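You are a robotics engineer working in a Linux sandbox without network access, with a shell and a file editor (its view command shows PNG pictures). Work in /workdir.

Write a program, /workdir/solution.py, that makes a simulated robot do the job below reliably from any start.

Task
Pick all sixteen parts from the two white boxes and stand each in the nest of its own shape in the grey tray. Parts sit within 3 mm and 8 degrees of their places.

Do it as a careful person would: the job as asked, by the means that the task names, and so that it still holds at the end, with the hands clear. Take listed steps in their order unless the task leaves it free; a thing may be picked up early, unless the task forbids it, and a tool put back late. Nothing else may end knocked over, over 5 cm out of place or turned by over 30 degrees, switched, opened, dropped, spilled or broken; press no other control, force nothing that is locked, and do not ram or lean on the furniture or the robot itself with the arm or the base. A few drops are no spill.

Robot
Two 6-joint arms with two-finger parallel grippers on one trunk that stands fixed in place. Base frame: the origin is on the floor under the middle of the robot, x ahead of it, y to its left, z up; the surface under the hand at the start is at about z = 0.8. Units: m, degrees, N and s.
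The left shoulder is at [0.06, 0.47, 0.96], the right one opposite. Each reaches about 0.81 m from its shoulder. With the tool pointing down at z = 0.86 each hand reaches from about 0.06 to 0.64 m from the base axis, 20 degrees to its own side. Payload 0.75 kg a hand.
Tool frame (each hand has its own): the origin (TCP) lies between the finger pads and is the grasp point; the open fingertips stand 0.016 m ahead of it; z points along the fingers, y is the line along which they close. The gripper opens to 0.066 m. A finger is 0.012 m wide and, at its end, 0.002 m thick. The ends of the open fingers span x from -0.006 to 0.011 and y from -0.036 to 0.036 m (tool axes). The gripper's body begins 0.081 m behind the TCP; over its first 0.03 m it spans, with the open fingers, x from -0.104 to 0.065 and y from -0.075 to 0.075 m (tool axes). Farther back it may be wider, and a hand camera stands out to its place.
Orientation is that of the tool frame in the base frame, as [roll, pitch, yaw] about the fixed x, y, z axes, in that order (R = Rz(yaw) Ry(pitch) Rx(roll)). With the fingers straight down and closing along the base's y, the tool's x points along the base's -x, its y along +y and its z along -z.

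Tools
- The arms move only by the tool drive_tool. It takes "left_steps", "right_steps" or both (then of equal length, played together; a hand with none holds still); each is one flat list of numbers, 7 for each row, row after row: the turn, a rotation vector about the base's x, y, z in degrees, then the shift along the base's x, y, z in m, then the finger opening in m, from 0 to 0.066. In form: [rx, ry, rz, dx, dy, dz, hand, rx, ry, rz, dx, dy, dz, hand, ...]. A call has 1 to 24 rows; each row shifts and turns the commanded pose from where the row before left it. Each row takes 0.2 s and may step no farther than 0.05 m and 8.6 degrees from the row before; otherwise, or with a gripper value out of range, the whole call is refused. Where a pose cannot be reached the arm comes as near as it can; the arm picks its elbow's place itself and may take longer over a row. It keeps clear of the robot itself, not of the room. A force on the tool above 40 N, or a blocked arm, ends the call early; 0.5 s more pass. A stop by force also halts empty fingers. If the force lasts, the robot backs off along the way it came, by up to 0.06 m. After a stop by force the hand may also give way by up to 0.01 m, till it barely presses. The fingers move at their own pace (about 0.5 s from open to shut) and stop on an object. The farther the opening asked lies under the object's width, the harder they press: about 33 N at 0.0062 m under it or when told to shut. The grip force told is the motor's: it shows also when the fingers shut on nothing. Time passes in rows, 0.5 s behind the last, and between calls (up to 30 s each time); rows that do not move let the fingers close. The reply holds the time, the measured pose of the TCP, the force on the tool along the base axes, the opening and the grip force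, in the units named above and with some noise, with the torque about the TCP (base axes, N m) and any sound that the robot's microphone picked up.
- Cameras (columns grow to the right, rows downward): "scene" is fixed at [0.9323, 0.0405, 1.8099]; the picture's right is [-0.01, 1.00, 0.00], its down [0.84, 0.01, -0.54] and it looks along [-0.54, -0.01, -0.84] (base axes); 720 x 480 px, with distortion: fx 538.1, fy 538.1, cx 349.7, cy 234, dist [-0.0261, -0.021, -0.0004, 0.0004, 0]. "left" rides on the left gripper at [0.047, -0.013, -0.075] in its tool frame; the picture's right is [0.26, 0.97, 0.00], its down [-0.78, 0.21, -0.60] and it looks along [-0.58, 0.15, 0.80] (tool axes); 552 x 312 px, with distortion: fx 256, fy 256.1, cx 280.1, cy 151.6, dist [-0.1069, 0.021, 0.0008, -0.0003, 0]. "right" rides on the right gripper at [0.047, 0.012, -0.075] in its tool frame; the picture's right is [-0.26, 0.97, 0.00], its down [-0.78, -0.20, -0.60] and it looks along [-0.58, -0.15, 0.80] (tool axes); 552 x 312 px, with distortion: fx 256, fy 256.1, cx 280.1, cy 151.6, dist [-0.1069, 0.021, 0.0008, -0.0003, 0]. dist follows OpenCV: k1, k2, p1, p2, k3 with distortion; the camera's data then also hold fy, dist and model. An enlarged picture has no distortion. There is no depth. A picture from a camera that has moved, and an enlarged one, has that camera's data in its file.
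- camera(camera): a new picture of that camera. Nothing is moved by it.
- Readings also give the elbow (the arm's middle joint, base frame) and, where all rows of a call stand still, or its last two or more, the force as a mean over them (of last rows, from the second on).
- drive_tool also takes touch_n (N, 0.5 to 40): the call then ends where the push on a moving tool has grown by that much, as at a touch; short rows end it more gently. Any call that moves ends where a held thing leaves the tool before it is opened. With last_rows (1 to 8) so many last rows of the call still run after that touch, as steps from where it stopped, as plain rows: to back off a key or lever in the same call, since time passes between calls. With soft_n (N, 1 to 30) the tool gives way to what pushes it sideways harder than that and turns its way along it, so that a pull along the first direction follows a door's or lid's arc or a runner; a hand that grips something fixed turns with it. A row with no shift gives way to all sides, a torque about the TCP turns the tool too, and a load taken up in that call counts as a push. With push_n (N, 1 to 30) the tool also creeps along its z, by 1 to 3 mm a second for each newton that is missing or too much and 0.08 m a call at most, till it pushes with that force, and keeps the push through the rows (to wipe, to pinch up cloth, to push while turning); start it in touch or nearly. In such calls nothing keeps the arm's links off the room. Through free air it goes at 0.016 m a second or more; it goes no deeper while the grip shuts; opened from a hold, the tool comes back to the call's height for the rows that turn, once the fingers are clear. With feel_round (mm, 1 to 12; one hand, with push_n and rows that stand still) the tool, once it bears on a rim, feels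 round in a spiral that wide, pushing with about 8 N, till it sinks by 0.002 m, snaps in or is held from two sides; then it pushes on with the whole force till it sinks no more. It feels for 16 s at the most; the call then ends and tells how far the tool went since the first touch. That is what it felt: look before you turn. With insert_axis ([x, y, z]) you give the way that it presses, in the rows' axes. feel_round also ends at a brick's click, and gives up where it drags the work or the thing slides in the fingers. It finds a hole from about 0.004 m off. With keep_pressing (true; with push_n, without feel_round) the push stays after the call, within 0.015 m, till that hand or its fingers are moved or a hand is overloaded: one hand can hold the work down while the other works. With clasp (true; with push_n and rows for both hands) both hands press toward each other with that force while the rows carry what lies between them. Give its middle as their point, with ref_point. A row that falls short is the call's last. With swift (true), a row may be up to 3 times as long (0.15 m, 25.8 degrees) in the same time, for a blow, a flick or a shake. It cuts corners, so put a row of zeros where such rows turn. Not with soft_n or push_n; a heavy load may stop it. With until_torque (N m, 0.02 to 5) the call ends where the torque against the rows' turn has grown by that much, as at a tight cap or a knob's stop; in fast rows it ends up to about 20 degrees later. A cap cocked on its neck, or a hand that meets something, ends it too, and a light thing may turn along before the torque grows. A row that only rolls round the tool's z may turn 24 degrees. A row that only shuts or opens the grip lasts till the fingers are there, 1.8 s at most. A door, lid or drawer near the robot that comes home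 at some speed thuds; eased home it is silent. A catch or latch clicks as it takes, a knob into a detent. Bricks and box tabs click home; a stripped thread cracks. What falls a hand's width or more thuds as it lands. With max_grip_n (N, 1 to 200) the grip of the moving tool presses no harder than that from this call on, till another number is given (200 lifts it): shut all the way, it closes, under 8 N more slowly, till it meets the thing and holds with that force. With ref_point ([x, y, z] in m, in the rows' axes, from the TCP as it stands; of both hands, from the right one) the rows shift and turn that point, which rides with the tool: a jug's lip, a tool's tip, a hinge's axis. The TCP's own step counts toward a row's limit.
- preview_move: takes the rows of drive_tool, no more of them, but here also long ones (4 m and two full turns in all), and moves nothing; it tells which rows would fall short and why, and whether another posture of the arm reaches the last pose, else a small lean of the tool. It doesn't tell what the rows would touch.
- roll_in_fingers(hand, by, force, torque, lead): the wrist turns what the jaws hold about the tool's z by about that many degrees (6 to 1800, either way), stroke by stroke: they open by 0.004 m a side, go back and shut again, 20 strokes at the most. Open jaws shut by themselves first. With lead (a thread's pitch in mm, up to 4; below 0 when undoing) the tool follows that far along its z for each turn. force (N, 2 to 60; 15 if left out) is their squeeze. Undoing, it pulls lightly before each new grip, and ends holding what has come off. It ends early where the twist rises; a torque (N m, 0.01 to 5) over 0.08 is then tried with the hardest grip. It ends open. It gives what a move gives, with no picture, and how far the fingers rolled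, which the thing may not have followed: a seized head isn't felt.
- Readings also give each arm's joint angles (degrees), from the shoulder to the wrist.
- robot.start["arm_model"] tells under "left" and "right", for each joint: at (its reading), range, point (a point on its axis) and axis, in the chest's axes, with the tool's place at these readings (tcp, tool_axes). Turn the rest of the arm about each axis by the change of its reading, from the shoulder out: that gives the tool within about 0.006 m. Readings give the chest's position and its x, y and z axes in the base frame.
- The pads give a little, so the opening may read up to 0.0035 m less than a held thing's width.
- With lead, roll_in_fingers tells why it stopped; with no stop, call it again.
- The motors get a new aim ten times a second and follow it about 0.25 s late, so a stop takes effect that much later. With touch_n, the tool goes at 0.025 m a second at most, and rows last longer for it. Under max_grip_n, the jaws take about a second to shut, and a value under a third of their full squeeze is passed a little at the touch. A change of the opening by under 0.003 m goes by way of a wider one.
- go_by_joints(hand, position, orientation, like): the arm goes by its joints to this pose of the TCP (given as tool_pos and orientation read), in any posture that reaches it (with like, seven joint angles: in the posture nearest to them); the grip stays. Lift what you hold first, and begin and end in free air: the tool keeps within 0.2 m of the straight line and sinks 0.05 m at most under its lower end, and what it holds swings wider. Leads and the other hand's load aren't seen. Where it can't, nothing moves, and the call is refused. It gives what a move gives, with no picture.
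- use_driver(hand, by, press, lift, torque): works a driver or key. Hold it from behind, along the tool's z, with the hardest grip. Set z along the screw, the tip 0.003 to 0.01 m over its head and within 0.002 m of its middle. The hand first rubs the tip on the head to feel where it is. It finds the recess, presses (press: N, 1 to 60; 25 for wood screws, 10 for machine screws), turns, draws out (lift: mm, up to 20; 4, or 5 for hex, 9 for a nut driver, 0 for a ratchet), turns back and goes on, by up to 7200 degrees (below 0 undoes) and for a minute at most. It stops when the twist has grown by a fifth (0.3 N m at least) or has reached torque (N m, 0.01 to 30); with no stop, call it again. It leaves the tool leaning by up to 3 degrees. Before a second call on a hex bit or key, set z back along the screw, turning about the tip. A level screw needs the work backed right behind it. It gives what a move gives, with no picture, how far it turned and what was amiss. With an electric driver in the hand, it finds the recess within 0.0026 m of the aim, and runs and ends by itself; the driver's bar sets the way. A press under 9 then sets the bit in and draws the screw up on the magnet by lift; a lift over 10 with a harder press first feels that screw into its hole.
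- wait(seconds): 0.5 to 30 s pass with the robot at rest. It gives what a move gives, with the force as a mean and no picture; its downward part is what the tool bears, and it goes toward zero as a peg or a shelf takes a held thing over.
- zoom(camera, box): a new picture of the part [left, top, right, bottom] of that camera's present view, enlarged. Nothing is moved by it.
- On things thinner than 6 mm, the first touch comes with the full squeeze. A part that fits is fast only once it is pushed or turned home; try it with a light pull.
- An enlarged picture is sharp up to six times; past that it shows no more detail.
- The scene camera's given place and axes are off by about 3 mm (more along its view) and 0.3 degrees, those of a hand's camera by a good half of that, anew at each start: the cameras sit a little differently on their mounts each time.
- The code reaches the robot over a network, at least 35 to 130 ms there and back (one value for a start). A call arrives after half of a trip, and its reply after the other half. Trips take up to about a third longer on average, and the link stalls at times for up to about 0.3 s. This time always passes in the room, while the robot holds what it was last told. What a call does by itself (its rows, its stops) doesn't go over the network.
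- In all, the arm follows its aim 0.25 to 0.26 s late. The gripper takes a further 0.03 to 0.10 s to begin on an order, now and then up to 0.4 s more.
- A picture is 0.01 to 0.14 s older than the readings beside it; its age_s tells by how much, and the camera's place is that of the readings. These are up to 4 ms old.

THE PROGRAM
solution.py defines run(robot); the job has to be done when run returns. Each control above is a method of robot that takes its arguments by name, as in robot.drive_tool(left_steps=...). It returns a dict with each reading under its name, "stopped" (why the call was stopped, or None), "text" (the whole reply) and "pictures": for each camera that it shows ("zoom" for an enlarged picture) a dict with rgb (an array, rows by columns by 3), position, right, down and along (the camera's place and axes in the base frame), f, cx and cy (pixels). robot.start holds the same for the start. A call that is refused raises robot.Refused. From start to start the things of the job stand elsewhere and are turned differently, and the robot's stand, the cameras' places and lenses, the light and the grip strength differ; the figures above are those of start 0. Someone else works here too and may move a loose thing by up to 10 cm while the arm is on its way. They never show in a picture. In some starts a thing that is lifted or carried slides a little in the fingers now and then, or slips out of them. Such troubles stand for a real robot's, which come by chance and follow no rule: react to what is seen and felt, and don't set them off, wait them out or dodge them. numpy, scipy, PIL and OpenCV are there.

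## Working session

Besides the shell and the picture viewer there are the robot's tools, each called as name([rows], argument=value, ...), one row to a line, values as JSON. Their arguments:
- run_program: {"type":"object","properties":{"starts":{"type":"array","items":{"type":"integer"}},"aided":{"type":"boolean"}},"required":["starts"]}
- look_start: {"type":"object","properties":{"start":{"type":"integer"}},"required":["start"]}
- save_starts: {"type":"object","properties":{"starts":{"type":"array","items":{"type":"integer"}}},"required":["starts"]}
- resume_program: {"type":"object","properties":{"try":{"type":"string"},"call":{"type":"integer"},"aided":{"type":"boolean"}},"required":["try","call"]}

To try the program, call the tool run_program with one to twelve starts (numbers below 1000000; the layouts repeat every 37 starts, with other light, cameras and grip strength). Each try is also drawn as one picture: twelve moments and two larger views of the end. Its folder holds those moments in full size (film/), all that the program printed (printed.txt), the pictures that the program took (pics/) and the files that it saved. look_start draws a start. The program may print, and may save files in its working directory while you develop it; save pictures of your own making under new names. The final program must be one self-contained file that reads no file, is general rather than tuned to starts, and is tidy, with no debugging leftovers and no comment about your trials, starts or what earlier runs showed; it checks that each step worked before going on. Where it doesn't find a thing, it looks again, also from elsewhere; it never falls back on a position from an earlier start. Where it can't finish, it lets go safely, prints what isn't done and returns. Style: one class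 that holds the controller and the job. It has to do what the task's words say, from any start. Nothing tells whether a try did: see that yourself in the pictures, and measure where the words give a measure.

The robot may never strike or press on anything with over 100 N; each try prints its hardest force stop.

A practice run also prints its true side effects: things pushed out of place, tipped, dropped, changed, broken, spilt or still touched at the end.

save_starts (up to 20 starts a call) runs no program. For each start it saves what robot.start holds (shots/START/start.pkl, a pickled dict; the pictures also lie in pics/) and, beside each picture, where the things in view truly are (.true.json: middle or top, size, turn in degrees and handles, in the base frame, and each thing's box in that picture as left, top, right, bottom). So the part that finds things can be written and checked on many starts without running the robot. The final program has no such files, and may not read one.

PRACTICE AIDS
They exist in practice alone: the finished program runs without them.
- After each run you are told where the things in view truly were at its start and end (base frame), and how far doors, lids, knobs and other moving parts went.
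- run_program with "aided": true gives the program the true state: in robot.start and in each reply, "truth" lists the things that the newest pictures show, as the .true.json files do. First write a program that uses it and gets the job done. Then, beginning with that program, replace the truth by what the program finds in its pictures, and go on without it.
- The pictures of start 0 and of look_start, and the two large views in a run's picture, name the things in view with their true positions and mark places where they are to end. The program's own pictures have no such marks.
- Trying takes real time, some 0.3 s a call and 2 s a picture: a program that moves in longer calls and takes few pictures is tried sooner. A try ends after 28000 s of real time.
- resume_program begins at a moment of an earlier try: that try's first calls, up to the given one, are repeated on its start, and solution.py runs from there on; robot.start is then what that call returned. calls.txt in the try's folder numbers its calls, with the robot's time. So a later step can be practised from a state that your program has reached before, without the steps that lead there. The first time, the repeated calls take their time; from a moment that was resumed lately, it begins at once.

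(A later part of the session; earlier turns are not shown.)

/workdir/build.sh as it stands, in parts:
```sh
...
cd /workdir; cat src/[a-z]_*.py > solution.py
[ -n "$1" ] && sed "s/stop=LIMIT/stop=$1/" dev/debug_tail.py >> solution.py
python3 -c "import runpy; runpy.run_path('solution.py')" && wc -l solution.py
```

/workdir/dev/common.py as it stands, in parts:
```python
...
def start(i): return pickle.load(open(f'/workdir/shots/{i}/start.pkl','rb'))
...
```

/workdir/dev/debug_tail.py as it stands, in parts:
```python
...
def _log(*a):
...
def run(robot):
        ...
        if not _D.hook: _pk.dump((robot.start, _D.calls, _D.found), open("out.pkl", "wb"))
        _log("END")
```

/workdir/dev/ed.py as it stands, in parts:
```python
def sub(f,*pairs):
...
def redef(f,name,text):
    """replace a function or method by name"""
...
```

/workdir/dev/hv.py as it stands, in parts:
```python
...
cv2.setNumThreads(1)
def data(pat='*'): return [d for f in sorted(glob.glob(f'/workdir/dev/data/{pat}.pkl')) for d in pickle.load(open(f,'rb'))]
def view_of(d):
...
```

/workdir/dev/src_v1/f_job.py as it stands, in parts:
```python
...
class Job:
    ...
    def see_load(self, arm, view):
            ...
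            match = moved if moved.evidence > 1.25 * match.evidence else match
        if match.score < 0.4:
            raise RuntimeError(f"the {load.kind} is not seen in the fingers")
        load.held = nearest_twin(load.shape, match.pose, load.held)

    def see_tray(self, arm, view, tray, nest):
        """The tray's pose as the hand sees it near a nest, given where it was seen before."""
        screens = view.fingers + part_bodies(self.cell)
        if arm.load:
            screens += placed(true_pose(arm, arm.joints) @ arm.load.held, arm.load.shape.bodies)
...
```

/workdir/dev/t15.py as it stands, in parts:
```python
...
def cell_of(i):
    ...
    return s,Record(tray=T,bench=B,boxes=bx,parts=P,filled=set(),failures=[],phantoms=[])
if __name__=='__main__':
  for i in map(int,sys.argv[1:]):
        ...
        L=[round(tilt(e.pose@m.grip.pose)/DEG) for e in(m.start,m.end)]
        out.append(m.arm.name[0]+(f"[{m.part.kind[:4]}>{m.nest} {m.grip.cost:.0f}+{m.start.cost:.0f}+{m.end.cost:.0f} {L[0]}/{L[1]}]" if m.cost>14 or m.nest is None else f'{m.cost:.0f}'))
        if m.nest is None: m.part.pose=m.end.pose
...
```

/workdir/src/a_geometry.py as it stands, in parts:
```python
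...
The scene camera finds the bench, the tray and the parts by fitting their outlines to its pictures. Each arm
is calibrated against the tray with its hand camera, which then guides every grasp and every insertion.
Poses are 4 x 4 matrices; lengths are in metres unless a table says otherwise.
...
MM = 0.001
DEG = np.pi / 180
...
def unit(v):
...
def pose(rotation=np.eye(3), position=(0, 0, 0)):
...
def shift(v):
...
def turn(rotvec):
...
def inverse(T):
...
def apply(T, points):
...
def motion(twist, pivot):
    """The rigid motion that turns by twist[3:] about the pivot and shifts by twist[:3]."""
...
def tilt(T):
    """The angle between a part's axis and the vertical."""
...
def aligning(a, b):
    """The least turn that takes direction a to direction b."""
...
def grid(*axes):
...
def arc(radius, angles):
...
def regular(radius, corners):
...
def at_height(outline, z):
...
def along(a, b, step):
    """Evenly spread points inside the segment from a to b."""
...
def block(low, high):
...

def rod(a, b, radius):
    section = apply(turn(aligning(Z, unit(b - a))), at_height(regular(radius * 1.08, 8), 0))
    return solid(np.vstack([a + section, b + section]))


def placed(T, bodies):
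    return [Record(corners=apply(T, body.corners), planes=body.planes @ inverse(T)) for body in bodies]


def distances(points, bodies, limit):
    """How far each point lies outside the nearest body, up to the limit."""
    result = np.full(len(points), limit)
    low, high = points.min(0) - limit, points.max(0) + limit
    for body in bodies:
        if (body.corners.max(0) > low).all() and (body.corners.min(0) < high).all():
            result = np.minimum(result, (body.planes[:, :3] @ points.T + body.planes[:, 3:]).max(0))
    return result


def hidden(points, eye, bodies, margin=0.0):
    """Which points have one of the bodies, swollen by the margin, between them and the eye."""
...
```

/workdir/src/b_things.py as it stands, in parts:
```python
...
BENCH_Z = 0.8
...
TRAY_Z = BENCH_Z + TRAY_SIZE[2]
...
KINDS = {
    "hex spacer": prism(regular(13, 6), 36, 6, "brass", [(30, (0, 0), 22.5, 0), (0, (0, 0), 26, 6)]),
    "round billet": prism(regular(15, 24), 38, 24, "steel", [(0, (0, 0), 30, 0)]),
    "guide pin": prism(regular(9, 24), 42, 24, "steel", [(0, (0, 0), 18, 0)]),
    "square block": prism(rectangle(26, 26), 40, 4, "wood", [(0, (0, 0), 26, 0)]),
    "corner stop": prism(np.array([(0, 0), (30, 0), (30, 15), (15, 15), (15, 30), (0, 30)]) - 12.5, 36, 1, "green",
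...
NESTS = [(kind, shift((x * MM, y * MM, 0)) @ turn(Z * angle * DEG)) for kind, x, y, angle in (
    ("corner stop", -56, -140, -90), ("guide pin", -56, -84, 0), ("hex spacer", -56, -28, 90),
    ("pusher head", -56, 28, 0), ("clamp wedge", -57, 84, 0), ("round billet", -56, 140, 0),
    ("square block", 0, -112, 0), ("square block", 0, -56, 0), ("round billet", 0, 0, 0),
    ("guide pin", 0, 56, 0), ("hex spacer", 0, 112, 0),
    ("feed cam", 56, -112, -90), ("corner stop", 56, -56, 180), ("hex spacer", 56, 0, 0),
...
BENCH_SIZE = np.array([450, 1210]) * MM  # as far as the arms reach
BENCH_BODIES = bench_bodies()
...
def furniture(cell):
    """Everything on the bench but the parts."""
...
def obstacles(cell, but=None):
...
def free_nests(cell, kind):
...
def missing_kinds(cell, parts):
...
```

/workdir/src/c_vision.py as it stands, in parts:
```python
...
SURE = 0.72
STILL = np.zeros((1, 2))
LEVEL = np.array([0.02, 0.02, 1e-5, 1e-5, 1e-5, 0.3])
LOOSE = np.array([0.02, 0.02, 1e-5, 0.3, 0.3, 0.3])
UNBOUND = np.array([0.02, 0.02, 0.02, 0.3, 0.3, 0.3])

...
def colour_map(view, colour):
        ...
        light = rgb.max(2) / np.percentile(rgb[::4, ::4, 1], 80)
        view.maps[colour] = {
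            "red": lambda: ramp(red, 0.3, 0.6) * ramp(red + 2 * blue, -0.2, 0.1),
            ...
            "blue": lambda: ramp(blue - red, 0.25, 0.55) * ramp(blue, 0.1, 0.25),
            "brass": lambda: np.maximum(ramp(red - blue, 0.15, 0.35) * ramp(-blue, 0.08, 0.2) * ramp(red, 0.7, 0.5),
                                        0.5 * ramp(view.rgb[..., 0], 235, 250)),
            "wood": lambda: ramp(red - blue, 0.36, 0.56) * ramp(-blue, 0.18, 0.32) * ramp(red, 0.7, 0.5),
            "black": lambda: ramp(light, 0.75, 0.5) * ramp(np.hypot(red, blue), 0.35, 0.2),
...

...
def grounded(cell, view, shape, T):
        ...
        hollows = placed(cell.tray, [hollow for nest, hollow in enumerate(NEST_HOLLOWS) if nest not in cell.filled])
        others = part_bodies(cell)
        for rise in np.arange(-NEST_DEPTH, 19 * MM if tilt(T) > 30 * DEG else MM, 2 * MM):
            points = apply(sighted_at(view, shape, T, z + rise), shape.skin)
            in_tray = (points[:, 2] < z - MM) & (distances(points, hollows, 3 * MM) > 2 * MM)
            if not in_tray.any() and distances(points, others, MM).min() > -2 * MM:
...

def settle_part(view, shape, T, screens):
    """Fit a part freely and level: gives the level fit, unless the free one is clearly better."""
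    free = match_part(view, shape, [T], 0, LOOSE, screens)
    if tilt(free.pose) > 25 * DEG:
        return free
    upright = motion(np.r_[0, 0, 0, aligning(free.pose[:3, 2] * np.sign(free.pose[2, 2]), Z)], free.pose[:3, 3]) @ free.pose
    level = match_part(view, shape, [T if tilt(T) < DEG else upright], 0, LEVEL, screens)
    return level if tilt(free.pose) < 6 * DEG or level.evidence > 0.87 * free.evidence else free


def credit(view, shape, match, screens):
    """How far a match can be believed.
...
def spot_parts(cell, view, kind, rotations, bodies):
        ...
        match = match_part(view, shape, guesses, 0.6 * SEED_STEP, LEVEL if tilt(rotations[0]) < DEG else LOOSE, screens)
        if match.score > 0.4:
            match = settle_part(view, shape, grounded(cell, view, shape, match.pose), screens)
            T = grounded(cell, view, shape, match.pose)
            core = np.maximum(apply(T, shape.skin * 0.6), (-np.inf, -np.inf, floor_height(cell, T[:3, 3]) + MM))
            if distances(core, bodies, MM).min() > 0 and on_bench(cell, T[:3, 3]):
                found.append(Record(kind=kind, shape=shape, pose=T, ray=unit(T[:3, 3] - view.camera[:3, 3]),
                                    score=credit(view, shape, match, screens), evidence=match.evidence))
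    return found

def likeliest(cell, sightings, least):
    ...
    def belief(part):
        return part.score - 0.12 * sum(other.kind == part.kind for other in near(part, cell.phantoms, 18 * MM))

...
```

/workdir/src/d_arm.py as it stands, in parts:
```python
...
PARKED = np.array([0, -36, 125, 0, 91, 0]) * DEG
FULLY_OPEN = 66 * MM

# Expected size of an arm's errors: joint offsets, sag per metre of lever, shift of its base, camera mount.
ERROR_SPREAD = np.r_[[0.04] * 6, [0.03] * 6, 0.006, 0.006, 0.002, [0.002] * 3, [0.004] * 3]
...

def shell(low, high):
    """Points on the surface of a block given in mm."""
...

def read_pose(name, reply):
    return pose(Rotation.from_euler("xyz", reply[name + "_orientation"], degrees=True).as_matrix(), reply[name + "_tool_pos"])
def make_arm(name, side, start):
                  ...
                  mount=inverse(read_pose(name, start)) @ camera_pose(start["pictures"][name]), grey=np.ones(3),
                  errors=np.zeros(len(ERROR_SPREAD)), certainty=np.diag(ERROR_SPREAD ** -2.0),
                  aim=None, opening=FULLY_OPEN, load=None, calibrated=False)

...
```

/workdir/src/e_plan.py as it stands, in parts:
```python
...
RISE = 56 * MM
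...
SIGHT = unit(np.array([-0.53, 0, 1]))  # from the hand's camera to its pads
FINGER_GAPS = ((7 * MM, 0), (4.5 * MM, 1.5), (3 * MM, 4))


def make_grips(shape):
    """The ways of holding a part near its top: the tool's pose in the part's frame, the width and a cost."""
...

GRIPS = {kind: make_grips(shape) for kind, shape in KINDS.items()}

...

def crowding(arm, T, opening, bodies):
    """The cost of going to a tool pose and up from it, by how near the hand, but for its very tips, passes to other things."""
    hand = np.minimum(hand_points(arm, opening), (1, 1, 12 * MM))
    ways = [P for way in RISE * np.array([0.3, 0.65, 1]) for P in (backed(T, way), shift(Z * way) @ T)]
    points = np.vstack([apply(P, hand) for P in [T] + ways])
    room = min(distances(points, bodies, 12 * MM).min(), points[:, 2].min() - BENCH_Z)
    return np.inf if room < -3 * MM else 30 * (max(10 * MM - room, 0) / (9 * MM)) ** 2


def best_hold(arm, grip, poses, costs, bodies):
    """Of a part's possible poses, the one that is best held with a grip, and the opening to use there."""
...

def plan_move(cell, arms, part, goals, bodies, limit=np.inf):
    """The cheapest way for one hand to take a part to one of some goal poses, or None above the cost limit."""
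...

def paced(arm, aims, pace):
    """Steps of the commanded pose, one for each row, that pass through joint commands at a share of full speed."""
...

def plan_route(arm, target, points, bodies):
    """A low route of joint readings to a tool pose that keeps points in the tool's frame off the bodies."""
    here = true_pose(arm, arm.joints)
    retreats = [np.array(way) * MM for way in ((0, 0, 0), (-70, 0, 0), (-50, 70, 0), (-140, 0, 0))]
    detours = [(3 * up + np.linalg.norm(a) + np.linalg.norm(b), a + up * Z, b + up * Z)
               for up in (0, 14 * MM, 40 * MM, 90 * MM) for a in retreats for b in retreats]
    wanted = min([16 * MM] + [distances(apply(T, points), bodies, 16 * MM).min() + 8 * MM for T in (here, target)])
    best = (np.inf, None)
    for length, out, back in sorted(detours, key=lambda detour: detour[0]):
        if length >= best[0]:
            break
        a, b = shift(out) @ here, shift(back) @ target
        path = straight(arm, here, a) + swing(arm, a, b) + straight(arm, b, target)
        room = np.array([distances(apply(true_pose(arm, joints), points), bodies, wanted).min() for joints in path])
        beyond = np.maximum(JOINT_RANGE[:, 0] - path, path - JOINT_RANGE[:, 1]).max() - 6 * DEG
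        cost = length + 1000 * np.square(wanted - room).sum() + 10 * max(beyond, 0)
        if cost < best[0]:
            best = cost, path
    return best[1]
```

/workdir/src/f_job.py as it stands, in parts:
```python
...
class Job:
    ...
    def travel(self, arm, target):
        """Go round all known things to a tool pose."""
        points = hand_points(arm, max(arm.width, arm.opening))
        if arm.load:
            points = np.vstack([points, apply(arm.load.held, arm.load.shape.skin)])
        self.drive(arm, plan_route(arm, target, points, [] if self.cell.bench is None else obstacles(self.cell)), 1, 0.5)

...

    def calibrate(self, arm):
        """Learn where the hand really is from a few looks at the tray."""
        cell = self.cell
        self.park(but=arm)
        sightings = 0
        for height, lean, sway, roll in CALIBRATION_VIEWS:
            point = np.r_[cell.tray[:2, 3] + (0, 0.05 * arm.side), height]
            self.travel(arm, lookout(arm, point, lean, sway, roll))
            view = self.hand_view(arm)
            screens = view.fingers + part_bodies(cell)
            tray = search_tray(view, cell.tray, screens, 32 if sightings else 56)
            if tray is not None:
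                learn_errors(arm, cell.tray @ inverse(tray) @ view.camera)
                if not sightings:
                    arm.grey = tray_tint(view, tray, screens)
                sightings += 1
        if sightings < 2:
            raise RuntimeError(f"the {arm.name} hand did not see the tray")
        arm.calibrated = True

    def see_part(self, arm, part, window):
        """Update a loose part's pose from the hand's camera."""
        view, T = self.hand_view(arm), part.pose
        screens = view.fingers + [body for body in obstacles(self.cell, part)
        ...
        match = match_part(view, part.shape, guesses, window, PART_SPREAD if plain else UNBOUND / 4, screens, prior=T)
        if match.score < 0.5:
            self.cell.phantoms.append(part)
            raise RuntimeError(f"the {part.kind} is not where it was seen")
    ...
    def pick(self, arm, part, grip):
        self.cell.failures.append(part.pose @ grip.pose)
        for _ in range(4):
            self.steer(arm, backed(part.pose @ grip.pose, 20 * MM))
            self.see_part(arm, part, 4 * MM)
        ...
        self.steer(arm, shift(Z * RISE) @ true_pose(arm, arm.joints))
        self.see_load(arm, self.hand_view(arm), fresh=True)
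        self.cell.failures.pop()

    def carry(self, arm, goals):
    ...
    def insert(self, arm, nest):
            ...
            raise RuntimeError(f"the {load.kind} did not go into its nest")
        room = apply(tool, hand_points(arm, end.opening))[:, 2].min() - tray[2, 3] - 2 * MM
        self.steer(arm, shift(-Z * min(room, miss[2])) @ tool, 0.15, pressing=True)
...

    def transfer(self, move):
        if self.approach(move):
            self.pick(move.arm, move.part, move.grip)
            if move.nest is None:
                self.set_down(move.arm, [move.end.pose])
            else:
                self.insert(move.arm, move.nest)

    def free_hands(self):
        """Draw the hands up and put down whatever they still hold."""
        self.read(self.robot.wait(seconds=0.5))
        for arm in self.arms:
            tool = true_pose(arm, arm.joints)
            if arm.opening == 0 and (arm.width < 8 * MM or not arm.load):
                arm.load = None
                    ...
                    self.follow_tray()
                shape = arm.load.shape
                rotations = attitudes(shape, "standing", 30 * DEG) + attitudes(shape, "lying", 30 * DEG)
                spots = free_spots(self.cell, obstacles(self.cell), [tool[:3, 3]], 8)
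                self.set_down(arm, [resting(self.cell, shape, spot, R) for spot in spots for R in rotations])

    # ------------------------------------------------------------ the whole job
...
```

View /workdir/view/a.png

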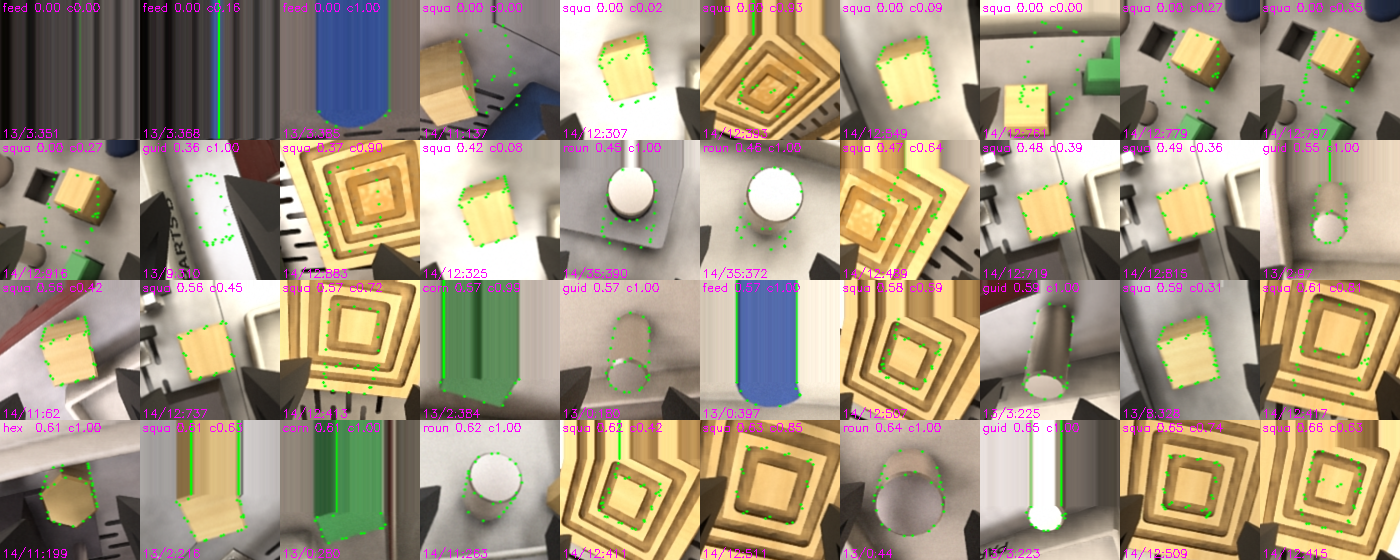

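```bash
cd /workdir && cat > /tmp/e2.py <<'E'
import sys; sys.path.insert(0,'/workdir/dev')
from ed import *
# ---- geometry
redef('src/a_geometry.py','solid','''
def solid(corners, planes=None):
    """A convex body as points on it, its bounding planes and its extent."""
    planes = np.unique(ConvexHull(corners).equations.round(6), axis=0) if planes is None else planes
    return Record(corners=corners, planes=planes, low=corners.min(0), high=corners.max(0))
''')
redef('src/a_geometry.py','rod','''
def rod(a, b, radius):
    section = apply(turn(aligning(Z, unit(b - a))), at_height(regular(radius * 1.08, 8), 0))
    between = (along(a, b, 2 * radius)[:, None] + section).reshape(-1, 3)
    body = solid(np.vstack([a + section, b + section]))
    return solid(np.vstack([body.corners, between]), body.planes)
''')
redef('src/a_geometry.py','placed','''
def placed(T, bodies):
    return [solid(apply(T, body.corners), body.planes @ inverse(T)) for body in bodies]


def nearby(points, bodies, limit):
    """The bodies that may come within a limit of the points."""
    extents = np.reshape([(body.low, body.high) for body in bodies], (-1, 2, 3))
    close = ((extents[:, 0] < points.max(0) + limit) & (extents[:, 1] > points.min(0) - limit)).all(1)
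    return [bodies[i] for i in np.flatnonzero(close)]
''')
redef('src/a_geometry.py','distances','''
def distances(points, bodies, limit):
    """How far each point lies outside the nearest body, up to the limit."""
    result = np.full(len(points), limit)
    for body in nearby(points, bodies, limit):
        result = np.minimum(result, (body.planes[:, :3] @ points.T + body.planes[:, 3:]).max(0))
    return result
''')
# ---- things
redef('src/b_things.py','part_bodies','''
def known_parts(cell, but=None):
    """The shapes and poses of the loose and the seated parts."""
    return ([(part.shape, part.pose) for part in cell.parts if part is not but]
            + [(KINDS[NESTS[nest][0]], seat(cell.tray, nest)) for nest in cell.filled])


def part_bodies(cell, but=None):
    return [body for shape, T in known_parts(cell, but) for body in placed(T, shape.bodies)]
''')
# ---- vision
sub('src/c_vision.py',
'''        view.maps[colour] = {''','''        glare = ramp(view.rgb[..., 0], 235, 250)
        view.maps[colour] = {''',
'''ramp(red, 0.7, 0.5),
                                        0.5 * ramp(view.rgb[..., 0], 235, 250)),''','''ramp(red, 0.7, 0.5), glare / 2),''',
'''ramp(red - blue, 0.36, 0.56) * ramp(-blue, 0.18, 0.32)''','''ramp(red - blue + 0.3 * glare, 0.36, 0.56) * ramp(0.08 * glare - blue, 0.18, 0.32)''',
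'''STILL = np.zeros((1, 2))
''','''STILL = np.zeros((1, 2))
# What is added to a match's score, standing and otherwise: steel shows faintly, and stray lines mimic dull parts.
BIAS = {"steel": (0.08, -0.05), "black": (0, -0.13), "wood": (0, -0.06), "brass": (0, -0.06)}
''')
redef('src/c_vision.py','settle_part','''
def settle_part(view, shape, T, screens):
    """The fits that a rough pose may stand for: level, tilted or both."""
    free = match_part(view, shape, [T], 0, LOOSE, screens)
    free.evidence *= 0.87
    if tilt(free.pose) > 25 * DEG and tilt(T) > DEG:
        return [free]
    upright = motion(np.r_[0, 0, 0, aligning(free.pose[:3, 2] * np.sign(free.pose[2, 2]), Z)], free.pose[:3, 3]) @ free.pose
    level = match_part(view, shape, [T if tilt(T) < DEG else upright], 0, LEVEL, screens)
    return [level] if tilt(free.pose) < 6 * DEG else [level, free]
''')
redef('src/c_vision.py','credit','''
def is_possible(cell, view, shape, T, bodies):
    """Whether a part at this pose is on the bench, clear of other things and of the sight of other parts."""
    floor = floor_height(cell, T[:3, 3]) + MM
    core = np.maximum(apply(T, shape.skin * 0.6), (-np.inf, -np.inf, floor))
    if not on_bench(cell, T[:3, 3]) or distances(core, bodies, MM).min() <= 0:
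        return False
    tops = np.reshape([P[:3, 3] + Z * other.height * 0.45 for other, P in known_parts(cell)], (-1, 3))
    return (distances(apply(inverse(cell.bench), np.r_[T[:2, 3], floor][None]), BENCH_BODIES, MM)[0] > -4 * MM
            and not hidden(tops, view.camera[:3, 3], placed(T, shape.bodies), -2 * MM).any())


def credit(view, shape, match, T, screens):
    """How far a match at a pose can be believed.

    A leaning part needs something to lean on, and what an earlier picture did not show cannot be furniture.
    """
    score = match.score + BIAS.get(shape.colour, (0, -0.04))[int(tilt(T) > DEG)]
    if DEG < tilt(T) < 75 * DEG and distances(apply(T, shape.skin), screens, 9 * MM).min() > 6 * MM:
        score -= 0.1
    if view.before:
        score += 0.3 * max(match.score - part_scores(view.before, shape, match.pose, STILL, 2.2, screens)[0][0] - 0.15, 0)
    return score
''')
sub('src/c_vision.py',
'''        if match.score > 0.4:
            match = settle_part(view, shape, grounded(cell, view, shape, match.pose), screens)
            T = grounded(cell, view, shape, match.pose)
            core = np.maximum(apply(T, shape.skin * 0.6), (-np.inf, -np.inf, floor_height(cell, T[:3, 3]) + MM))
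            if distances(core, bodies, MM).min() > 0 and on_bench(cell, T[:3, 3]):
                found.append(Record(kind=kind, shape=shape, pose=T, ray=unit(T[:3, 3] - view.camera[:3, 3]),
                                    score=credit(view, shape, match, screens), evidence=match.evidence))
''','''        if match.score < 0.4:
            continue
        for settled in settle_part(view, shape, grounded(cell, view, shape, match.pose), screens):
            T = grounded(cell, view, shape, settled.pose)
            if settled.score > 0.45 and is_possible(cell, view, shape, T, bodies):
                found.append(Record(kind=kind, shape=shape, pose=T, ray=unit(T[:3, 3] - view.camera[:3, 3]),
                                    score=credit(view, shape, settled, T, screens), evidence=settled.evidence))
''','''part.score - 0.12 * sum(''','''part.score - 0.08 * sum(''')
# ---- arm
s=open('/workdir/src/d_arm.py').read()
a=s.index('def shell('); b=s.index('def read_pose(')
s=s[:a]+'''def shell(body):
    """Points on the surface of a block."""
    points = grid(*[np.linspace(a, b, round((b - a) / (18 * MM)) + 1) for a, b in zip(body.low, body.high)])
    return points[((points == body.low) | (points == body.high)).any(1)]


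def make_palm(side):
    """The hand without its fingers, as bodies and as points: rail, motor, handle, camera and wrist."""
    blocks = [block(*np.array(corners) * (1, side, 1) * MM) for corners in (
        ((-19, -76, -101), (19, 76, -75)), ((-37, -22, -135), (31, 22, -101)),
        ((-115, -26, -138), (-62, 26, -96)), ((39, -27, -96), (65, -1, -70)))]
    wrist = solid(np.vstack([at_height(regular(40, 12), z) * MM for z in range(-240, -134, 21)]))
    return Record(bodies=blocks + [wrist], points=np.vstack([shell(body) for body in blocks] + [wrist.corners]))


FINGER_POINTS = np.vstack([FINGER] + [along(a, b, 6 * MM) for a, b in zip(FINGER, FINGER[4:])])


def fingers(opening):
    return [solid((FINGER + Y * opening / 2) * (1, side, 1)) for side in (1, -1)]


def finger_points(opening):
    return np.vstack([(FINGER_POINTS + Y * opening / 2) * (1, side, 1) for side in (1, -1)])


def clearance(arm, T, points, bodies, limit):
    """The room, up to a limit, that the bench and the bodies leave for the palm and for points in the tool's frame."""
    points, palm, wide = apply(T, points), apply(T, arm.palm.points), limit + PALM_MARGIN
    bodies = nearby(np.vstack([points, palm]), bodies, wide)
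    room = min(distances(palm, bodies, wide).min(), palm[:, 2].min() - BENCH_Z)
    corners = [body.corners for body in nearby(palm, bodies, wide)]
    if corners:
        room = min(room, distances(apply(inverse(T), np.vstack(corners)), arm.palm.bodies, wide).min())
    return min(room - PALM_MARGIN, distances(points, bodies, limit).min(), points[:, 2].min() - BENCH_Z)


'''+s[b:]
open('/workdir/src/d_arm.py','w').write(s)
sub('src/d_arm.py','FULLY_OPEN = 66 * MM\n','FULLY_OPEN = 66 * MM\nPALM_MARGIN = 6 * MM\n',
'aim=None, opening','palm=make_palm(side), aim=None, opening')
# ---- plan
s=open('/workdir/src/e_plan.py').read()
a=s.index('def make_grips('); b=s.index('GRIPS = {')
s=s[:a]+'''def make_grip(shape, angle, middle, width, lean, bite, cost, aside=0.0):
    """A way of holding a part near its top: the tool's pose in the part's frame, the width and a cost."""
    height = 0 if abs(lean) == 90 else shape.height / 2 - 7 * MM
    pad = shift(np.r_[middle, height]) @ turn(Z * (angle - 90) * DEG) @ shift(X * aside) @ turn(Y * (180 + lean) * DEG)
    end_on = ramp(np.arccos(abs(pad[2, :3] @ SIGHT)), 22 * DEG, 6 * DEG)
    return Record(pose=pad @ shift((-PAD_X, 0, -bite)), width=width, cost=cost + 3 * end_on)


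def make_grips(shape):
    """A part's usual grips and, for tight places, costly ones from any direction and by an edge."""
    grips = [make_grip(shape, angle + facing, np.array(middle) * MM, width * MM, lean, bite, cost + extra)
             for angle, middle, width, cost in shape.pinches for facing in ((0, 180) if shape.turns % 2 else (0,))
             for lean in (0, 15, -15, 30, -30, 45, -45, 60, -60, 90, -90) for bite, extra in BITES]
    for angle in range(0, 360 // shape.turns, 15):
        direction = arc(1, [angle * DEG])[0]
        reach = shape.outline @ direction
        skew = min(abs(np.sin((angle - pinch[0] + 360 * i / shape.turns) * DEG))
                   for pinch in shape.pinches for i in range(shape.turns))
        grips += [make_grip(shape, angle, direction * (reach.min() + reach.max()) / 2, np.ptp(reach), lean, bite,
                            14 + 10 * (skew > 0.1) + 20 * edge + extra, edge * np.sign(lean) * np.ptp(shape.outline, axis=0).min())
                  for lean in np.arange(-67.5, 68, 7.5) for bite, extra in BITES for edge in (0, 0.3)[:1 + (abs(lean) > 25)]]
    return grips


'''+s[b:]
a=s.index('def plan_move('); b=s.index('def paced(')
s=s[:a]+'''def ways_to_take(cell, arms, part, limit):
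    """Each hand and grip that reaches a part, with the cost of doing so in each of the part's look-alike poses."""
    grips, poses = [grip for grip in GRIPS[part.kind] if grip.cost <= max(limit, 0)], twins(part.shape, [part.pose])
    tools = poses @ np.array([grip.pose for grip in grips])[:, None]
    repeats = sum(abs((tools - failed) * (1, 1, 1, 25)).max((2, 3)) < 0.4 for failed in cell.failures)
    return [Record(arm=arm, part=part, grip=grip, poses=poses, costs=costs + grip.cost, start=None)
            for arm in arms for grip, costs in zip(grips, hold_strain(arm, tools) + 12 * repeats)
            if costs.min() + grip.cost < limit]


def plan_move(ways, goals, bodies, limit):
    """The cheapest of the ways to take a part to one of some goal poses, or None above the cost limit."""
    if not ways or not goals:
        return None
    ends, options, best = twins(ways[0].part.shape, goals), [], None
    for side in (1, -1):
        own = [way for way in ways if way.arm.side == side and (way.start.cost if way.start else way.costs.min()) < limit]
        if own:
            options += zip(own, hold_strain(own[0].arm, ends @ np.array([way.grip.pose for way in own])[:, None]))
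    for way, leaving in sorted(options, key=lambda option: option[0].costs.min() + option[1].min()):
        if way.costs.min() + leaving.min() >= limit:
            break
        way.start = way.start or best_hold(way.arm, way.grip, way.poses, way.costs, bodies)
        if way.start.cost + leaving.min() < limit:
            end = best_hold(way.arm, way.grip, ends, leaving, bodies)
            if way.start.cost + end.cost < limit:
                limit = way.start.cost + end.cost
                best = Record(cost=limit, arm=way.arm, part=way.part, grip=way.grip, start=way.start, end=end, nest=None)
    return best


def plan_nesting(cell, arms, part, bodies, limit):
    nests = free_nests(cell, part.kind)
    move = plan_move(ways_to_take(cell, arms, part, limit), [seat(cell.tray, nest) for nest in nests], bodies, limit)
    if move:
        move.nest = nests[move.end.index // len(part.shape.symmetries)]
    return move


def free_spots(cell, bodies, near, count):
    """Clear places on the bench or in a box, a little apart, that lie near all of some points."""
    local = grid(np.arange(0.026, 0.27, 0.006), np.arange(0.06, BENCH_SIZE[1] - 0.06, 0.01), [12 * MM])
    spots = apply(cell.bench, local)
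    room = np.minimum(distances(spots, bodies, 50 * MM), local[:, 0])
    spots, room = spots[room > 22 * MM], room[room > 22 * MM]
    spots, chosen = spots[np.argsort(np.linalg.norm(spots[:, None] - near, axis=2).max(1) - 3 * room)], []
    while len(spots) and len(chosen) < count:
        chosen.append(spots[0])
        spots = spots[np.linalg.norm(spots - spots[0], axis=1) > 0.07]
    return chosen


def resting_poses(cell, shape, spots, lying, bodies):
    """Poses in which a part could be put down at the spots, standing or, if allowed, lying."""
    rotations = attitudes(shape, "standing", 30 * DEG) + lying * attitudes(shape, "lying", 30 * DEG)
    poses = [shift(np.r_[spot[:2], floor_height(cell, spot) - lowest(shape, R)]) @ R for spot in spots for R in rotations]
    return [T for T in poses if distances(apply(T, shape.skin), bodies, 9 * MM).min() > 7 * MM]


def plan_staging(cell, arms, part, bodies, limit):
    """A move to a clear place from which the part, held afresh by either hand, gets to its nest."""
    places = [part.pose[:3, 3]] + [seat(cell.tray, nest)[:3, 3] for nest in free_nests(cell, part.kind)]
    spots = free_spots(cell, bodies, [arm.shoulder for arm in arms], 4) + free_spots(cell, bodies, places, 4)
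    ways, best = ways_to_take(cell, arms, part, limit), None
    for T in resting_poses(cell, part.shape, spots, bool(tilt(part.pose) > 50 * DEG), bodies):
        first = plan_move(ways, [T], bodies, limit - STAGING_COST)
        staged = Record(kind=part.kind, shape=part.shape, pose=T)
        second = first and plan_nesting(cell, arms, staged, bodies, min(limit - STAGING_COST - first.cost, 70))
        if second:
            best, first.cost = first, first.cost + second.cost + STAGING_COST
            limit = best.cost - 1
    return best


def plan_next(cell, arms, parts):
    """The easiest move of one of the parts: straight to a nest, or by way of a clear place."""
    for limit in (14, 40, np.inf):
        best = None
        for plan in (plan_nesting, plan_staging):
            for part in parts:
                if plan is plan_nesting or limit > STAGING_COST + 2:
                    best = plan(cell, arms, part, obstacles(cell, part), limit) or best
                    limit = best.cost if best else limit
        if best:
            return best
    return None


'''+s[b:]
open('/workdir/src/e_plan.py','w').write(s)
sub('src/e_plan.py','FINGER_GAPS = ((7 * MM, 0), (4.5 * MM, 1.5), (3 * MM, 4))\n',
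'''FINGER_GAPS = ((7 * MM, 0), (4.5 * MM, 1.5), (3 * MM, 4))  # from an open finger to the part, with the cost of each
BITES = ((9 * MM, 0), (13 * MM, 5))  # where along the tool's z the pads hold, with the cost of each
STAGING_COST = 12
''')
redef('src/e_plan.py','crowding','''
def crowding(arm, T, opening, bodies):
    """The cost of going to a tool pose and up from it, by how near the hand, but for its very tips, passes to other things."""
    points, room = np.minimum(finger_points(opening), (1, 1, 13 * MM)), 10 * MM
    for P in [T] + [P for way in RISE * np.array([0.25, 0.6, 1]) for P in (backed(T, way), shift(Z * way) @ T)]:
        room = clearance(arm, P, points, bodies, room)
        if room < -2 * MM:
            return np.inf
    return 30 * ((10 * MM - room) / (9 * MM)) ** 2 + 15 * max(-room / MM, 0)
''')
redef('src/e_plan.py','plan_route','''
def plan_route(arm, target, points, bodies):
    """A low route of joint readings to a tool pose that keeps the hand off the bodies, and the least room on it."""
    here = true_pose(arm, arm.joints)
    retreats = [np.array(way) * MM for way in ((0, 0, 0), (-70, 0, 0), (-50, 70, 0), (-50, -50, 0), (-140, 0, 0))]
    detours = [(3 * up + np.linalg.norm(a) + np.linalg.norm(b), a + up * Z, b + up * Z)
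               for up in (0, 14 * MM, 40 * MM, 90 * MM) for a in retreats for b in retreats]
    wanted = min(clearance(arm, T, points, bodies, 8 * MM) + 8 * MM for T in (here, target))
    best = (np.inf, None, 0)
    for length, out, back in sorted(detours, key=lambda detour: detour[0]):
        if length >= best[0]:
            break
        a, b = shift(out) @ here, shift(back) @ target
        path = straight(arm, here, a) + swing(arm, a, b) + straight(arm, b, target)
        room = np.array([clearance(arm, true_pose(arm, joints), points, bodies, wanted) for joints in path])
        beyond = np.maximum(JOINT_RANGE[:, 0] - path, path - JOINT_RANGE[:, 1]).max() - 6 * DEG
        cost = length + 1000 * np.square(wanted - room).sum() + 100 * np.maximum(-room, 0).sum() + 10 * max(beyond, 0)
        if cost < best[0]:
            best = cost, path, room.min()
    return best[1:]
''')
# ---- job
sub('src/f_job.py',
'''        points = hand_points(arm, max(arm.width, arm.opening))''','''        points = finger_points(max(arm.width, arm.opening))''',
'''        self.drive(arm, plan_route(arm, target, points, [] if self.cell.bench is None else obstacles(self.cell)), 1, 0.5)''',
'''        path, room = plan_route(arm, target, points, [] if self.cell.bench is None else obstacles(self.cell))
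        self.drive(arm, path, 1 if room > 7 * MM else 0.4, 0.5)''',
'''"""Go round all known things to a tool pose."""''','''"""Go round all known things to a tool pose, slowly where the way is narrow."""''',
'''apply(tool, hand_points(arm, end.opening))''','''apply(tool, finger_points(end.opening))''',
'''                shape = arm.load.shape
                rotations = attitudes(shape, "standing", 30 * DEG) + attitudes(shape, "lying", 30 * DEG)
                spots = free_spots(self.cell, obstacles(self.cell), [tool[:3, 3]], 8)
                self.set_down(arm, [resting(self.cell, shape, spot, R) for spot in spots for R in rotations])
''','''                bodies = obstacles(self.cell)
                spots = free_spots(self.cell, bodies, [tool[:3, 3]], 8)
                self.set_down(arm, resting_poses(self.cell, arm.load.shape, spots, True, bodies))
''',
'''        if match.score < 0.5:
            self.cell.phantoms''','''        if match.score < (0.42 if plain and part.score > SURE else 0.52):
            self.cell.phantoms''',
'''        self.cell.failures.append(part.pose @ grip.pose)
        for _ in range(4):
            self.steer(arm, backed(part.pose @ grip.pose, 20 * MM))''','''        for _ in range(4):
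            self.steer(arm, backed(part.pose @ grip.pose, 20 * MM), 0.3)''',
'''fresh=True)
        self.cell.failures.pop()
''','''fresh=True)
''')
redef('src/f_job.py','transfer','''
    def transfer(self, move):
        try:
            if not self.approach(move):
                return
            self.pick(move.arm, move.part, move.grip)
        except RuntimeError:
            self.cell.failures.append(move.start.pose @ move.grip.pose)
            raise
        if move.nest is None:
            self.set_down(move.arm, [move.end.pose])
        else:
            self.insert(move.arm, move.nest)
''')
redef('src/f_job.py','calibrate','''
    def calibrate(self, arm):
        """Learn where the hand really is from a few looks at the tray, which has to stay in its place meanwhile."""
        place, sightings = self.cell.tray, 0
        arm.errors, arm.certainty = np.zeros(len(ERROR_SPREAD)), np.diag(ERROR_SPREAD ** -2.0)
        for height, lean, sway, roll in CALIBRATION_VIEWS:
            self.travel(arm, lookout(arm, np.r_[place[:2, 3] + (0, 0.05 * arm.side), height], lean, sway, roll))
            view = self.hand_view(arm)
            screens = view.fingers + part_bodies(self.cell)
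            tray = search_tray(view, place, screens, 32 if sightings else 56)
            if tray is not None and (sightings < 2 or np.linalg.norm((tray - place)[:3, 3]) < 14 * MM):
                learn_errors(arm, place @ inverse(tray) @ view.camera)
                if not sightings:
                    arm.grey = tray_tint(view, tray, screens)
                sightings += 1
        self.park()
        self.follow_tray()
        if self.cell.tray is not place:
            raise RuntimeError("the tray has moved")
        if sightings < 3:
            raise RuntimeError(f"the {arm.name} hand did not see the tray")
        arm.calibrated = True
''')
redef('src/f_job.py','work','''
    def seat_parts(self, parts):
        """Move the parts until none of them is left or can be moved. Tells whether there was any move."""
        for count in range(4 * len(parts) + 1):
            move = plan_next(self.cell, self.arms, [part for part in parts if any(part is loose for loose in self.cell.parts)])
            if move is None:
                break
            self.transfer(move)
        return count > 0

    def work(self, thorough):
        """One round: survey the bench and seat the parts that were found. Tells whether the survey found all seated."""
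        cell = self.cell
        self.free_hands()
        self.survey()
        if len(cell.filled) == len(NESTS):
            return True
        for arm in self.arms:
            if not arm.calibrated:
                self.calibrate(arm)
        # A part that lies on the tray hides nests, so it gets a round of its own. Doubtful sightings come last.
        sure = [part for part in cell.parts if part.score > SURE]
        strays = [part for part in sure if floor_height(cell, part.pose[:3, 3]) == TRAY_Z]
        if not self.seat_parts(strays) and not self.seat_parts(sure):
            if thorough and missing_kinds(cell, sure):
                self.sweep()
            self.seat_parts(cell.parts)
            cell.phantoms += cell.parts
        return False
''')
sub('src/d_arm.py','errors=np.zeros(len(ERROR_SPREAD)), certainty=np.diag(ERROR_SPREAD ** -2.0),','errors=np.zeros(len(ERROR_SPREAD)), certainty=None,')
sub('dev/t15.py','{m.grip.cost:.0f}+{m.start.cost:.0f}','g{m.grip.cost:.0f} {m.start.cost:.0f}','m.cost>14 or m.nest is None else f\'{m.cost:.0f}\'','m.cost>34 else "*"*(m.nest is None)+f\'{m.cost:.0f}\'')
sub('dev/debug_tail.py','_log("END")','_log("END rss", __import__("resource").getrusage(0).ru_maxrss // 1024)')
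E
python3 /tmp/e2.py && ./build.sh 45 && export OMP_NUM_THREADS=1 && (python3 dev/t15.py 11 21 23 0 3 > /tmp/a0.txt & python3 dev/t15.py 12 28 20 35 5 16 > /tmp/a1.txt; wait); cat /tmp/a0.txt /tmp/a1.txt
```

```text
1670 solution.py
11 r1 l2 r3 r5 r10 l12 l12 l*16 r2 l*21 r7 l22 r25 l*27 r12 l[hex >None g5 8+0 0/0] r19 r[clam>14 g24 32+23 38/38] r[feed>None g0 12+1 15/15] l[feed>15 g29 37+8 38/38]  20s
21 r1 l2 r2 r9 l12 r13 l18 l*18 r4 l19 l*24 r10 l*30 r2 r31 r[hex >13 g14 22+21 38/38] r[feed>None g5 9+0 0/0] l[feed>15 g29 35+8 38/38] LEFT clamp wedge 26s
23 r0 r0 r1 l1 r2 l5 l8 l8 r8 l*13 r1 l*16 r3 l*16 r0 l*26 r5 r[clam>None g20 32+19 30/60] r13 r[feed>15 g35 78+19 30/30]  13s
0 l0 l0 r0 l0 r2 l2 l3 r8 l8 r13 r14 r24 r26 l31 r[feed>None g24 26+3 23/23] l2  6s
3 l0 r0 l0 r0 l1 l2 r3 l4 l7 r8 l18 r*24 l12 l*25 r13 r[feed>11 g24 39+14 38/38] r[feed>None g32 56+7 38/38] l5  4s
12 l0 l0 l0 l0 l0 l0 r4 r5 l8 l10 r*12 l0 r*13 l0 r*17 l5 r*33 l0 r[squa>None g29 43+2 23/23] l0  3s
28 l0 l0 l0 r0 l0 l0 r0 r1 l2 l2 r6 r8 r12 r*13 l0 l*19 r4  1s
20 l0 l0 r0 l1 r1 r2 l2 l3 r3 l4 r5 r*18 l5 r*24 l12 l*26 r13 r[hex >None g35 40+3 27/27] l[hex >13 g22 36+12 53/38]  30s
35 r0 l0 r0 r2 r3 l4 l4 l8 l*12 r0 l*14 r0 l*14 r1 r15 l*22 r0 r*29 l16 r[hex >13 g25 36+6 30/30]  14s
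5 r0 l1 r1 r3 r5 l5 l5 r7 l7 l*16 r2 l*20 r5 l*33 r12 r[clam>14 g14 23+13 38/38] r[feed>None g0 1+0 0/0] l24 r[squa>None g36 107+9 52/45] r1  9s
16 l0 r0 l0 r0 r1 l2 l3 l4 r4 l10 l*14 r2 r*16 l4 l*16 r4 r25 r[squa>None g0 0+0 0/0] r24  4s
```

```bash
cd /workdir && cat > dev/t23.py <<'E'
# the best grips of one part or nest, with what crowds them:  LAYOUT kind x y | LAYOUT nest N
from t15 import *
def report(cell,arms,p,n):
    B=obstacles(cell,p); print(p.kind,'bench',(apply(inverse(cell.bench),p.pose[:3,3])/MM).round(),'axis',p.pose[:3,2],'reach',[np.linalg.norm((p.pose[:3,3]-a.shoulder)[:2]).round(3).item() for a in arms]); out=[]
    for w in ways_to_take(cell,arms,p,1e9):
        for P,c0 in zip(w.poses,w.costs):
            if c0<np.inf: out.append((c0+min(crowding(w.arm,P@w.grip.pose,w.grip.width+6*MM,B),999),c0,w,P@w.grip.pose))
    for c,c0,w,T in sorted(out,key=lambda o:o[0])[:n]+sorted(out,key=lambda o:o[1])[:1]:
        h=np.vstack([np.minimum(finger_points(w.grip.width+6*MM),(1,1,13*MM)),w.arm.palm.points]); d=np.array([distances(apply(T,h),[b],.02) for b in B]+[apply(T,h)[:,2]-.8]); j,k=np.unravel_index(d.argmin(),d.shape)
        print(f' {w.arm.name[0]} crowd {c-c0:.0f} strain {c0-w.grip.cost:.0f} g{w.grip.cost:.0f} w{w.grip.width/MM:.0f} z{T[:3,2]} y{T[2,1]:.2f} q{(backward(w.arm,T)/DEG).astype(int)} body {j} d{d.min()/MM:.1f} at {(h[k]/MM).astype(int)}')
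if __name__=='__main__':
  for a in ' '.join(sys.argv[1:]).split(','):
    a=a.split(); s,cell=cell_of(int(a[0])); arms=[make_arm('left',1,s),make_arm('right',-1,s)]
    if a[1]=='nest': k=NESTS[int(a[2])][0]; p=Record(kind=k,shape=KINDS[k],pose=seat(cell.tray,int(a[2])))
    else: p=max([p for p in cell.parts if p.kind.startswith(a[1])],key=lambda p:p.pose[0,3]-.2*p.pose[1,3]+tilt(p.pose))
    cell.parts=[p]; report(cell,arms,p,3)
E
python3 dev/t23.py 21 nest 14, 21 clamp, 23 feed, 20 hex, 5 squ, 3 feed; python3 - <<'E'
import json
for i,k in ((20,'hex'),(5,'squ'),(16,'squ'),(23,'cla')): print([t for t in json.load(open(f'/workdir/shots/{i}/pics/000_scene.true.json'))['things'] if t['name'].startswith(k) and t['tilt']>45])
E
```

```text
clamp wedge bench [222. 637.  24.] axis [0. 0. 1.] reach [0.736, 0.744]
 l crowd 0 strain 10 g29 w35 z[ 0.58 -0.41 -0.71] y0.00 q[39 62 39 -6 33  8] body 0 d8.9 at [ 8 20 12]
 l crowd 6 strain 11 g24 w35 z[ 0.58 -0.41 -0.71] y0.00 q[39 63 37 -5 34  8] body 0 d6.1 at [ 8 20 12]
 l crowd 0 strain 11 g29 w35 z[ 0.45 -0.54 -0.71] y0.00 q[ 35  63  35  16  37 -23] body 0 d8.9 at [ 8 20 12]
 l crowd 6 strain 11 g24 w35 z[ 0.58 -0.41 -0.71] y0.00 q[39 63 37 -5 34  8] body 0 d6.1 at [ 8 20 12]
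clamp wedge bench [276. 142.  18.] axis [0. 0. 1.] reach [1.144, 0.626]
 r crowd 1 strain 4 g9 w31 z[ 0.46  0.2  -0.87] y0.00 q[ -6  45  67  21  42 -43] body 34 d8.6 at [13 28 -3]
 r crowd 0 strain 4 g14 w31 z[ 0.46  0.2  -0.87] y0.00 q[ -6  44  67  21  43 -43] body 34 d8.9 at [-1 20 13]
 r crowd 1 strain 6 g12 w31 z[ 0.46  0.2  -0.87] y0.00 q[ -6  45  68  22  42 135] body 34 d8.8 at [ -9 -28  -3]
 r crowd 999 strain 10 g0 w26 z[ 0.29 -0.65 -0.71] y0.00 q[ 11  59  45 -47  70  92] body 2 d4.9 at [ 22  37 -33]
feed cam bench [295. 192.  18.] axis [0. 0. 1.] reach [1.102, 0.545]
 r crowd 37 strain 10 g35 w31 z[ 0.5   0.5  -0.71] y0.00 q[ -16   35   93   61   44 -105] body 2 d0.0 at [-1 20 13]
 r crowd 42 strain 7 g35 w31 z[ 0.43  0.43 -0.79] y0.00 q[-14  34  90  48  44 -91] body 2 d-0.2 at [-1 20 13]
 r crowd 35 strain 14 g35 w31 z[ 0.56  0.56 -0.61] y0.00 q[ -18   36   96   73   47 -117] body 2 d0.3 at [-1 20 13]
 r crowd 999 strain 0 g0 w25 z[ 0.  0. -1.] y0.00 q[ -1  47  58   0  74 -76] body 12 d-8.3 at [   0  -56 -101]
hex spacer bench [259. 138.  11.] axis [-0.03  1.    0.  ] reach [1.044, 0.51]
 r crowd 3 strain 5 g30 w25 z[ 0.23  0.39 -0.89] y-0.26 q[  -7   34   90   33   49 -123] body 42 d7.0 at [ 8 18 13]
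 r crowd 0 strain 5 g35 w25 z[ 0.23  0.39 -0.89] y-0.26 q[  -7   33   90   33   50 -123] body 42 d10.6 at [ 8 18 13]
 r crowd 4 strain 7 g30 w25 z[ 0.21  0.51 -0.84] y-0.26 q[ -10   36   88   40   55 -130] body 42 d6.6 at [ 8 18 13]
 r crowd 999 strain 0 g0 w22 z[-0.  0. -1.] y-0.00 q[  3  40  75   0  64 -88] body 19 d-1.3 at [ -19  -76 -101]
square block bench [321. 298.  13.] axis [0.54 0.84 0.  ] reach [1.054, 0.627]
 r crowd 45 strain 5 g35 w36 z[ 0.6   0.07 -0.8 ] y-0.50 q[  7  39  83  -2  20 -53] body 34 d0.7 at [ 20  40 -27]
 r crowd 45 strain 7 g35 w36 z[ 0.6   0.07 -0.8 ] y0.50 q[  7  39  83  -1  19 125] body 34 d-0.2 at [-18 -40 -27]
 r crowd 58 strain 5 g30 w36 z[ 0.6   0.07 -0.8 ] y-0.50 q[  7  40  82  -2  20 -53] body 34 d-0.1 at [ 22  41 -33]
 r crowd 999 strain 4 g0 w26 z[ 0.27  0.42 -0.87] y-0.00 q[  0  52  56  30  57 -71] body 10 d-3.3 at [ 15 -29 -11]
feed cam bench [414. 346.  18.] axis [0. 0. 1.] reach [0.968, 0.705]
 r crowd 8 strain 12 g25 w34 z[ 0.77 -0.19 -0.61] y0.00 q[ 29  58  52 -56  41  78] body 30 d14.9 at [-115   26  -96]
 r crowd 6 strain 17 g25 w34 z[ 0.84 -0.21 -0.5 ] y0.00 q[ 30  58  57 -73  39  95] body 42 d16.4 at [ 65   1 -70]
 r crowd 17 strain 12 g20 w34 z[ 0.77 -0.19 -0.61] y0.00 q[ 29  59  51 -55  41  77] body 30 d12.2 at [-115   26  -96]
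 r crowd 999 strain 11 g2 w34 z[ 0.69 -0.17 -0.71] y0.00 q[ 27  63  38 -38  48  59] body 30 d-0.2 at [-97  26 -96]
[{'name': 'hex spacer', 'centre': [0.569, -0.442, 0.811], 'size': [0.026, 0.023, 0.036], 'yaw': 92.0, 'tilt': 90, 'foot_top_z': [0.794, 0.828], 'box': [128, 398, 147, 424]}]
[{'name': 'square block', 'centre': [0.681, -0.382, 0.813], 'size': [0.026, 0.026, 0.04], 'yaw': 57.0, 'tilt': 90, 'foot_top_z': [0.8, 0.826], 'box': [168, 150, 185, 168]}]
[{'name': 'square block', 'centre': [0.557, -0.321, 0.813], 'size': [0.026, 0.026, 0.04], 'yaw': -104.0, 'tilt': 90, 'foot_top_z': [0.8, 0.826], 'box': [242, 397, 271, 422]}]
[{'name': 'clamp wedge', 'centre': [0.604, -0.379, 0.813], 'size': [0.034, 0.026, 0.036], 'yaw': 2.0, 'tilt': 90, 'foot_top_z': [0.8, 0.826], 'box': [153, 309, 179, 329]}]
```

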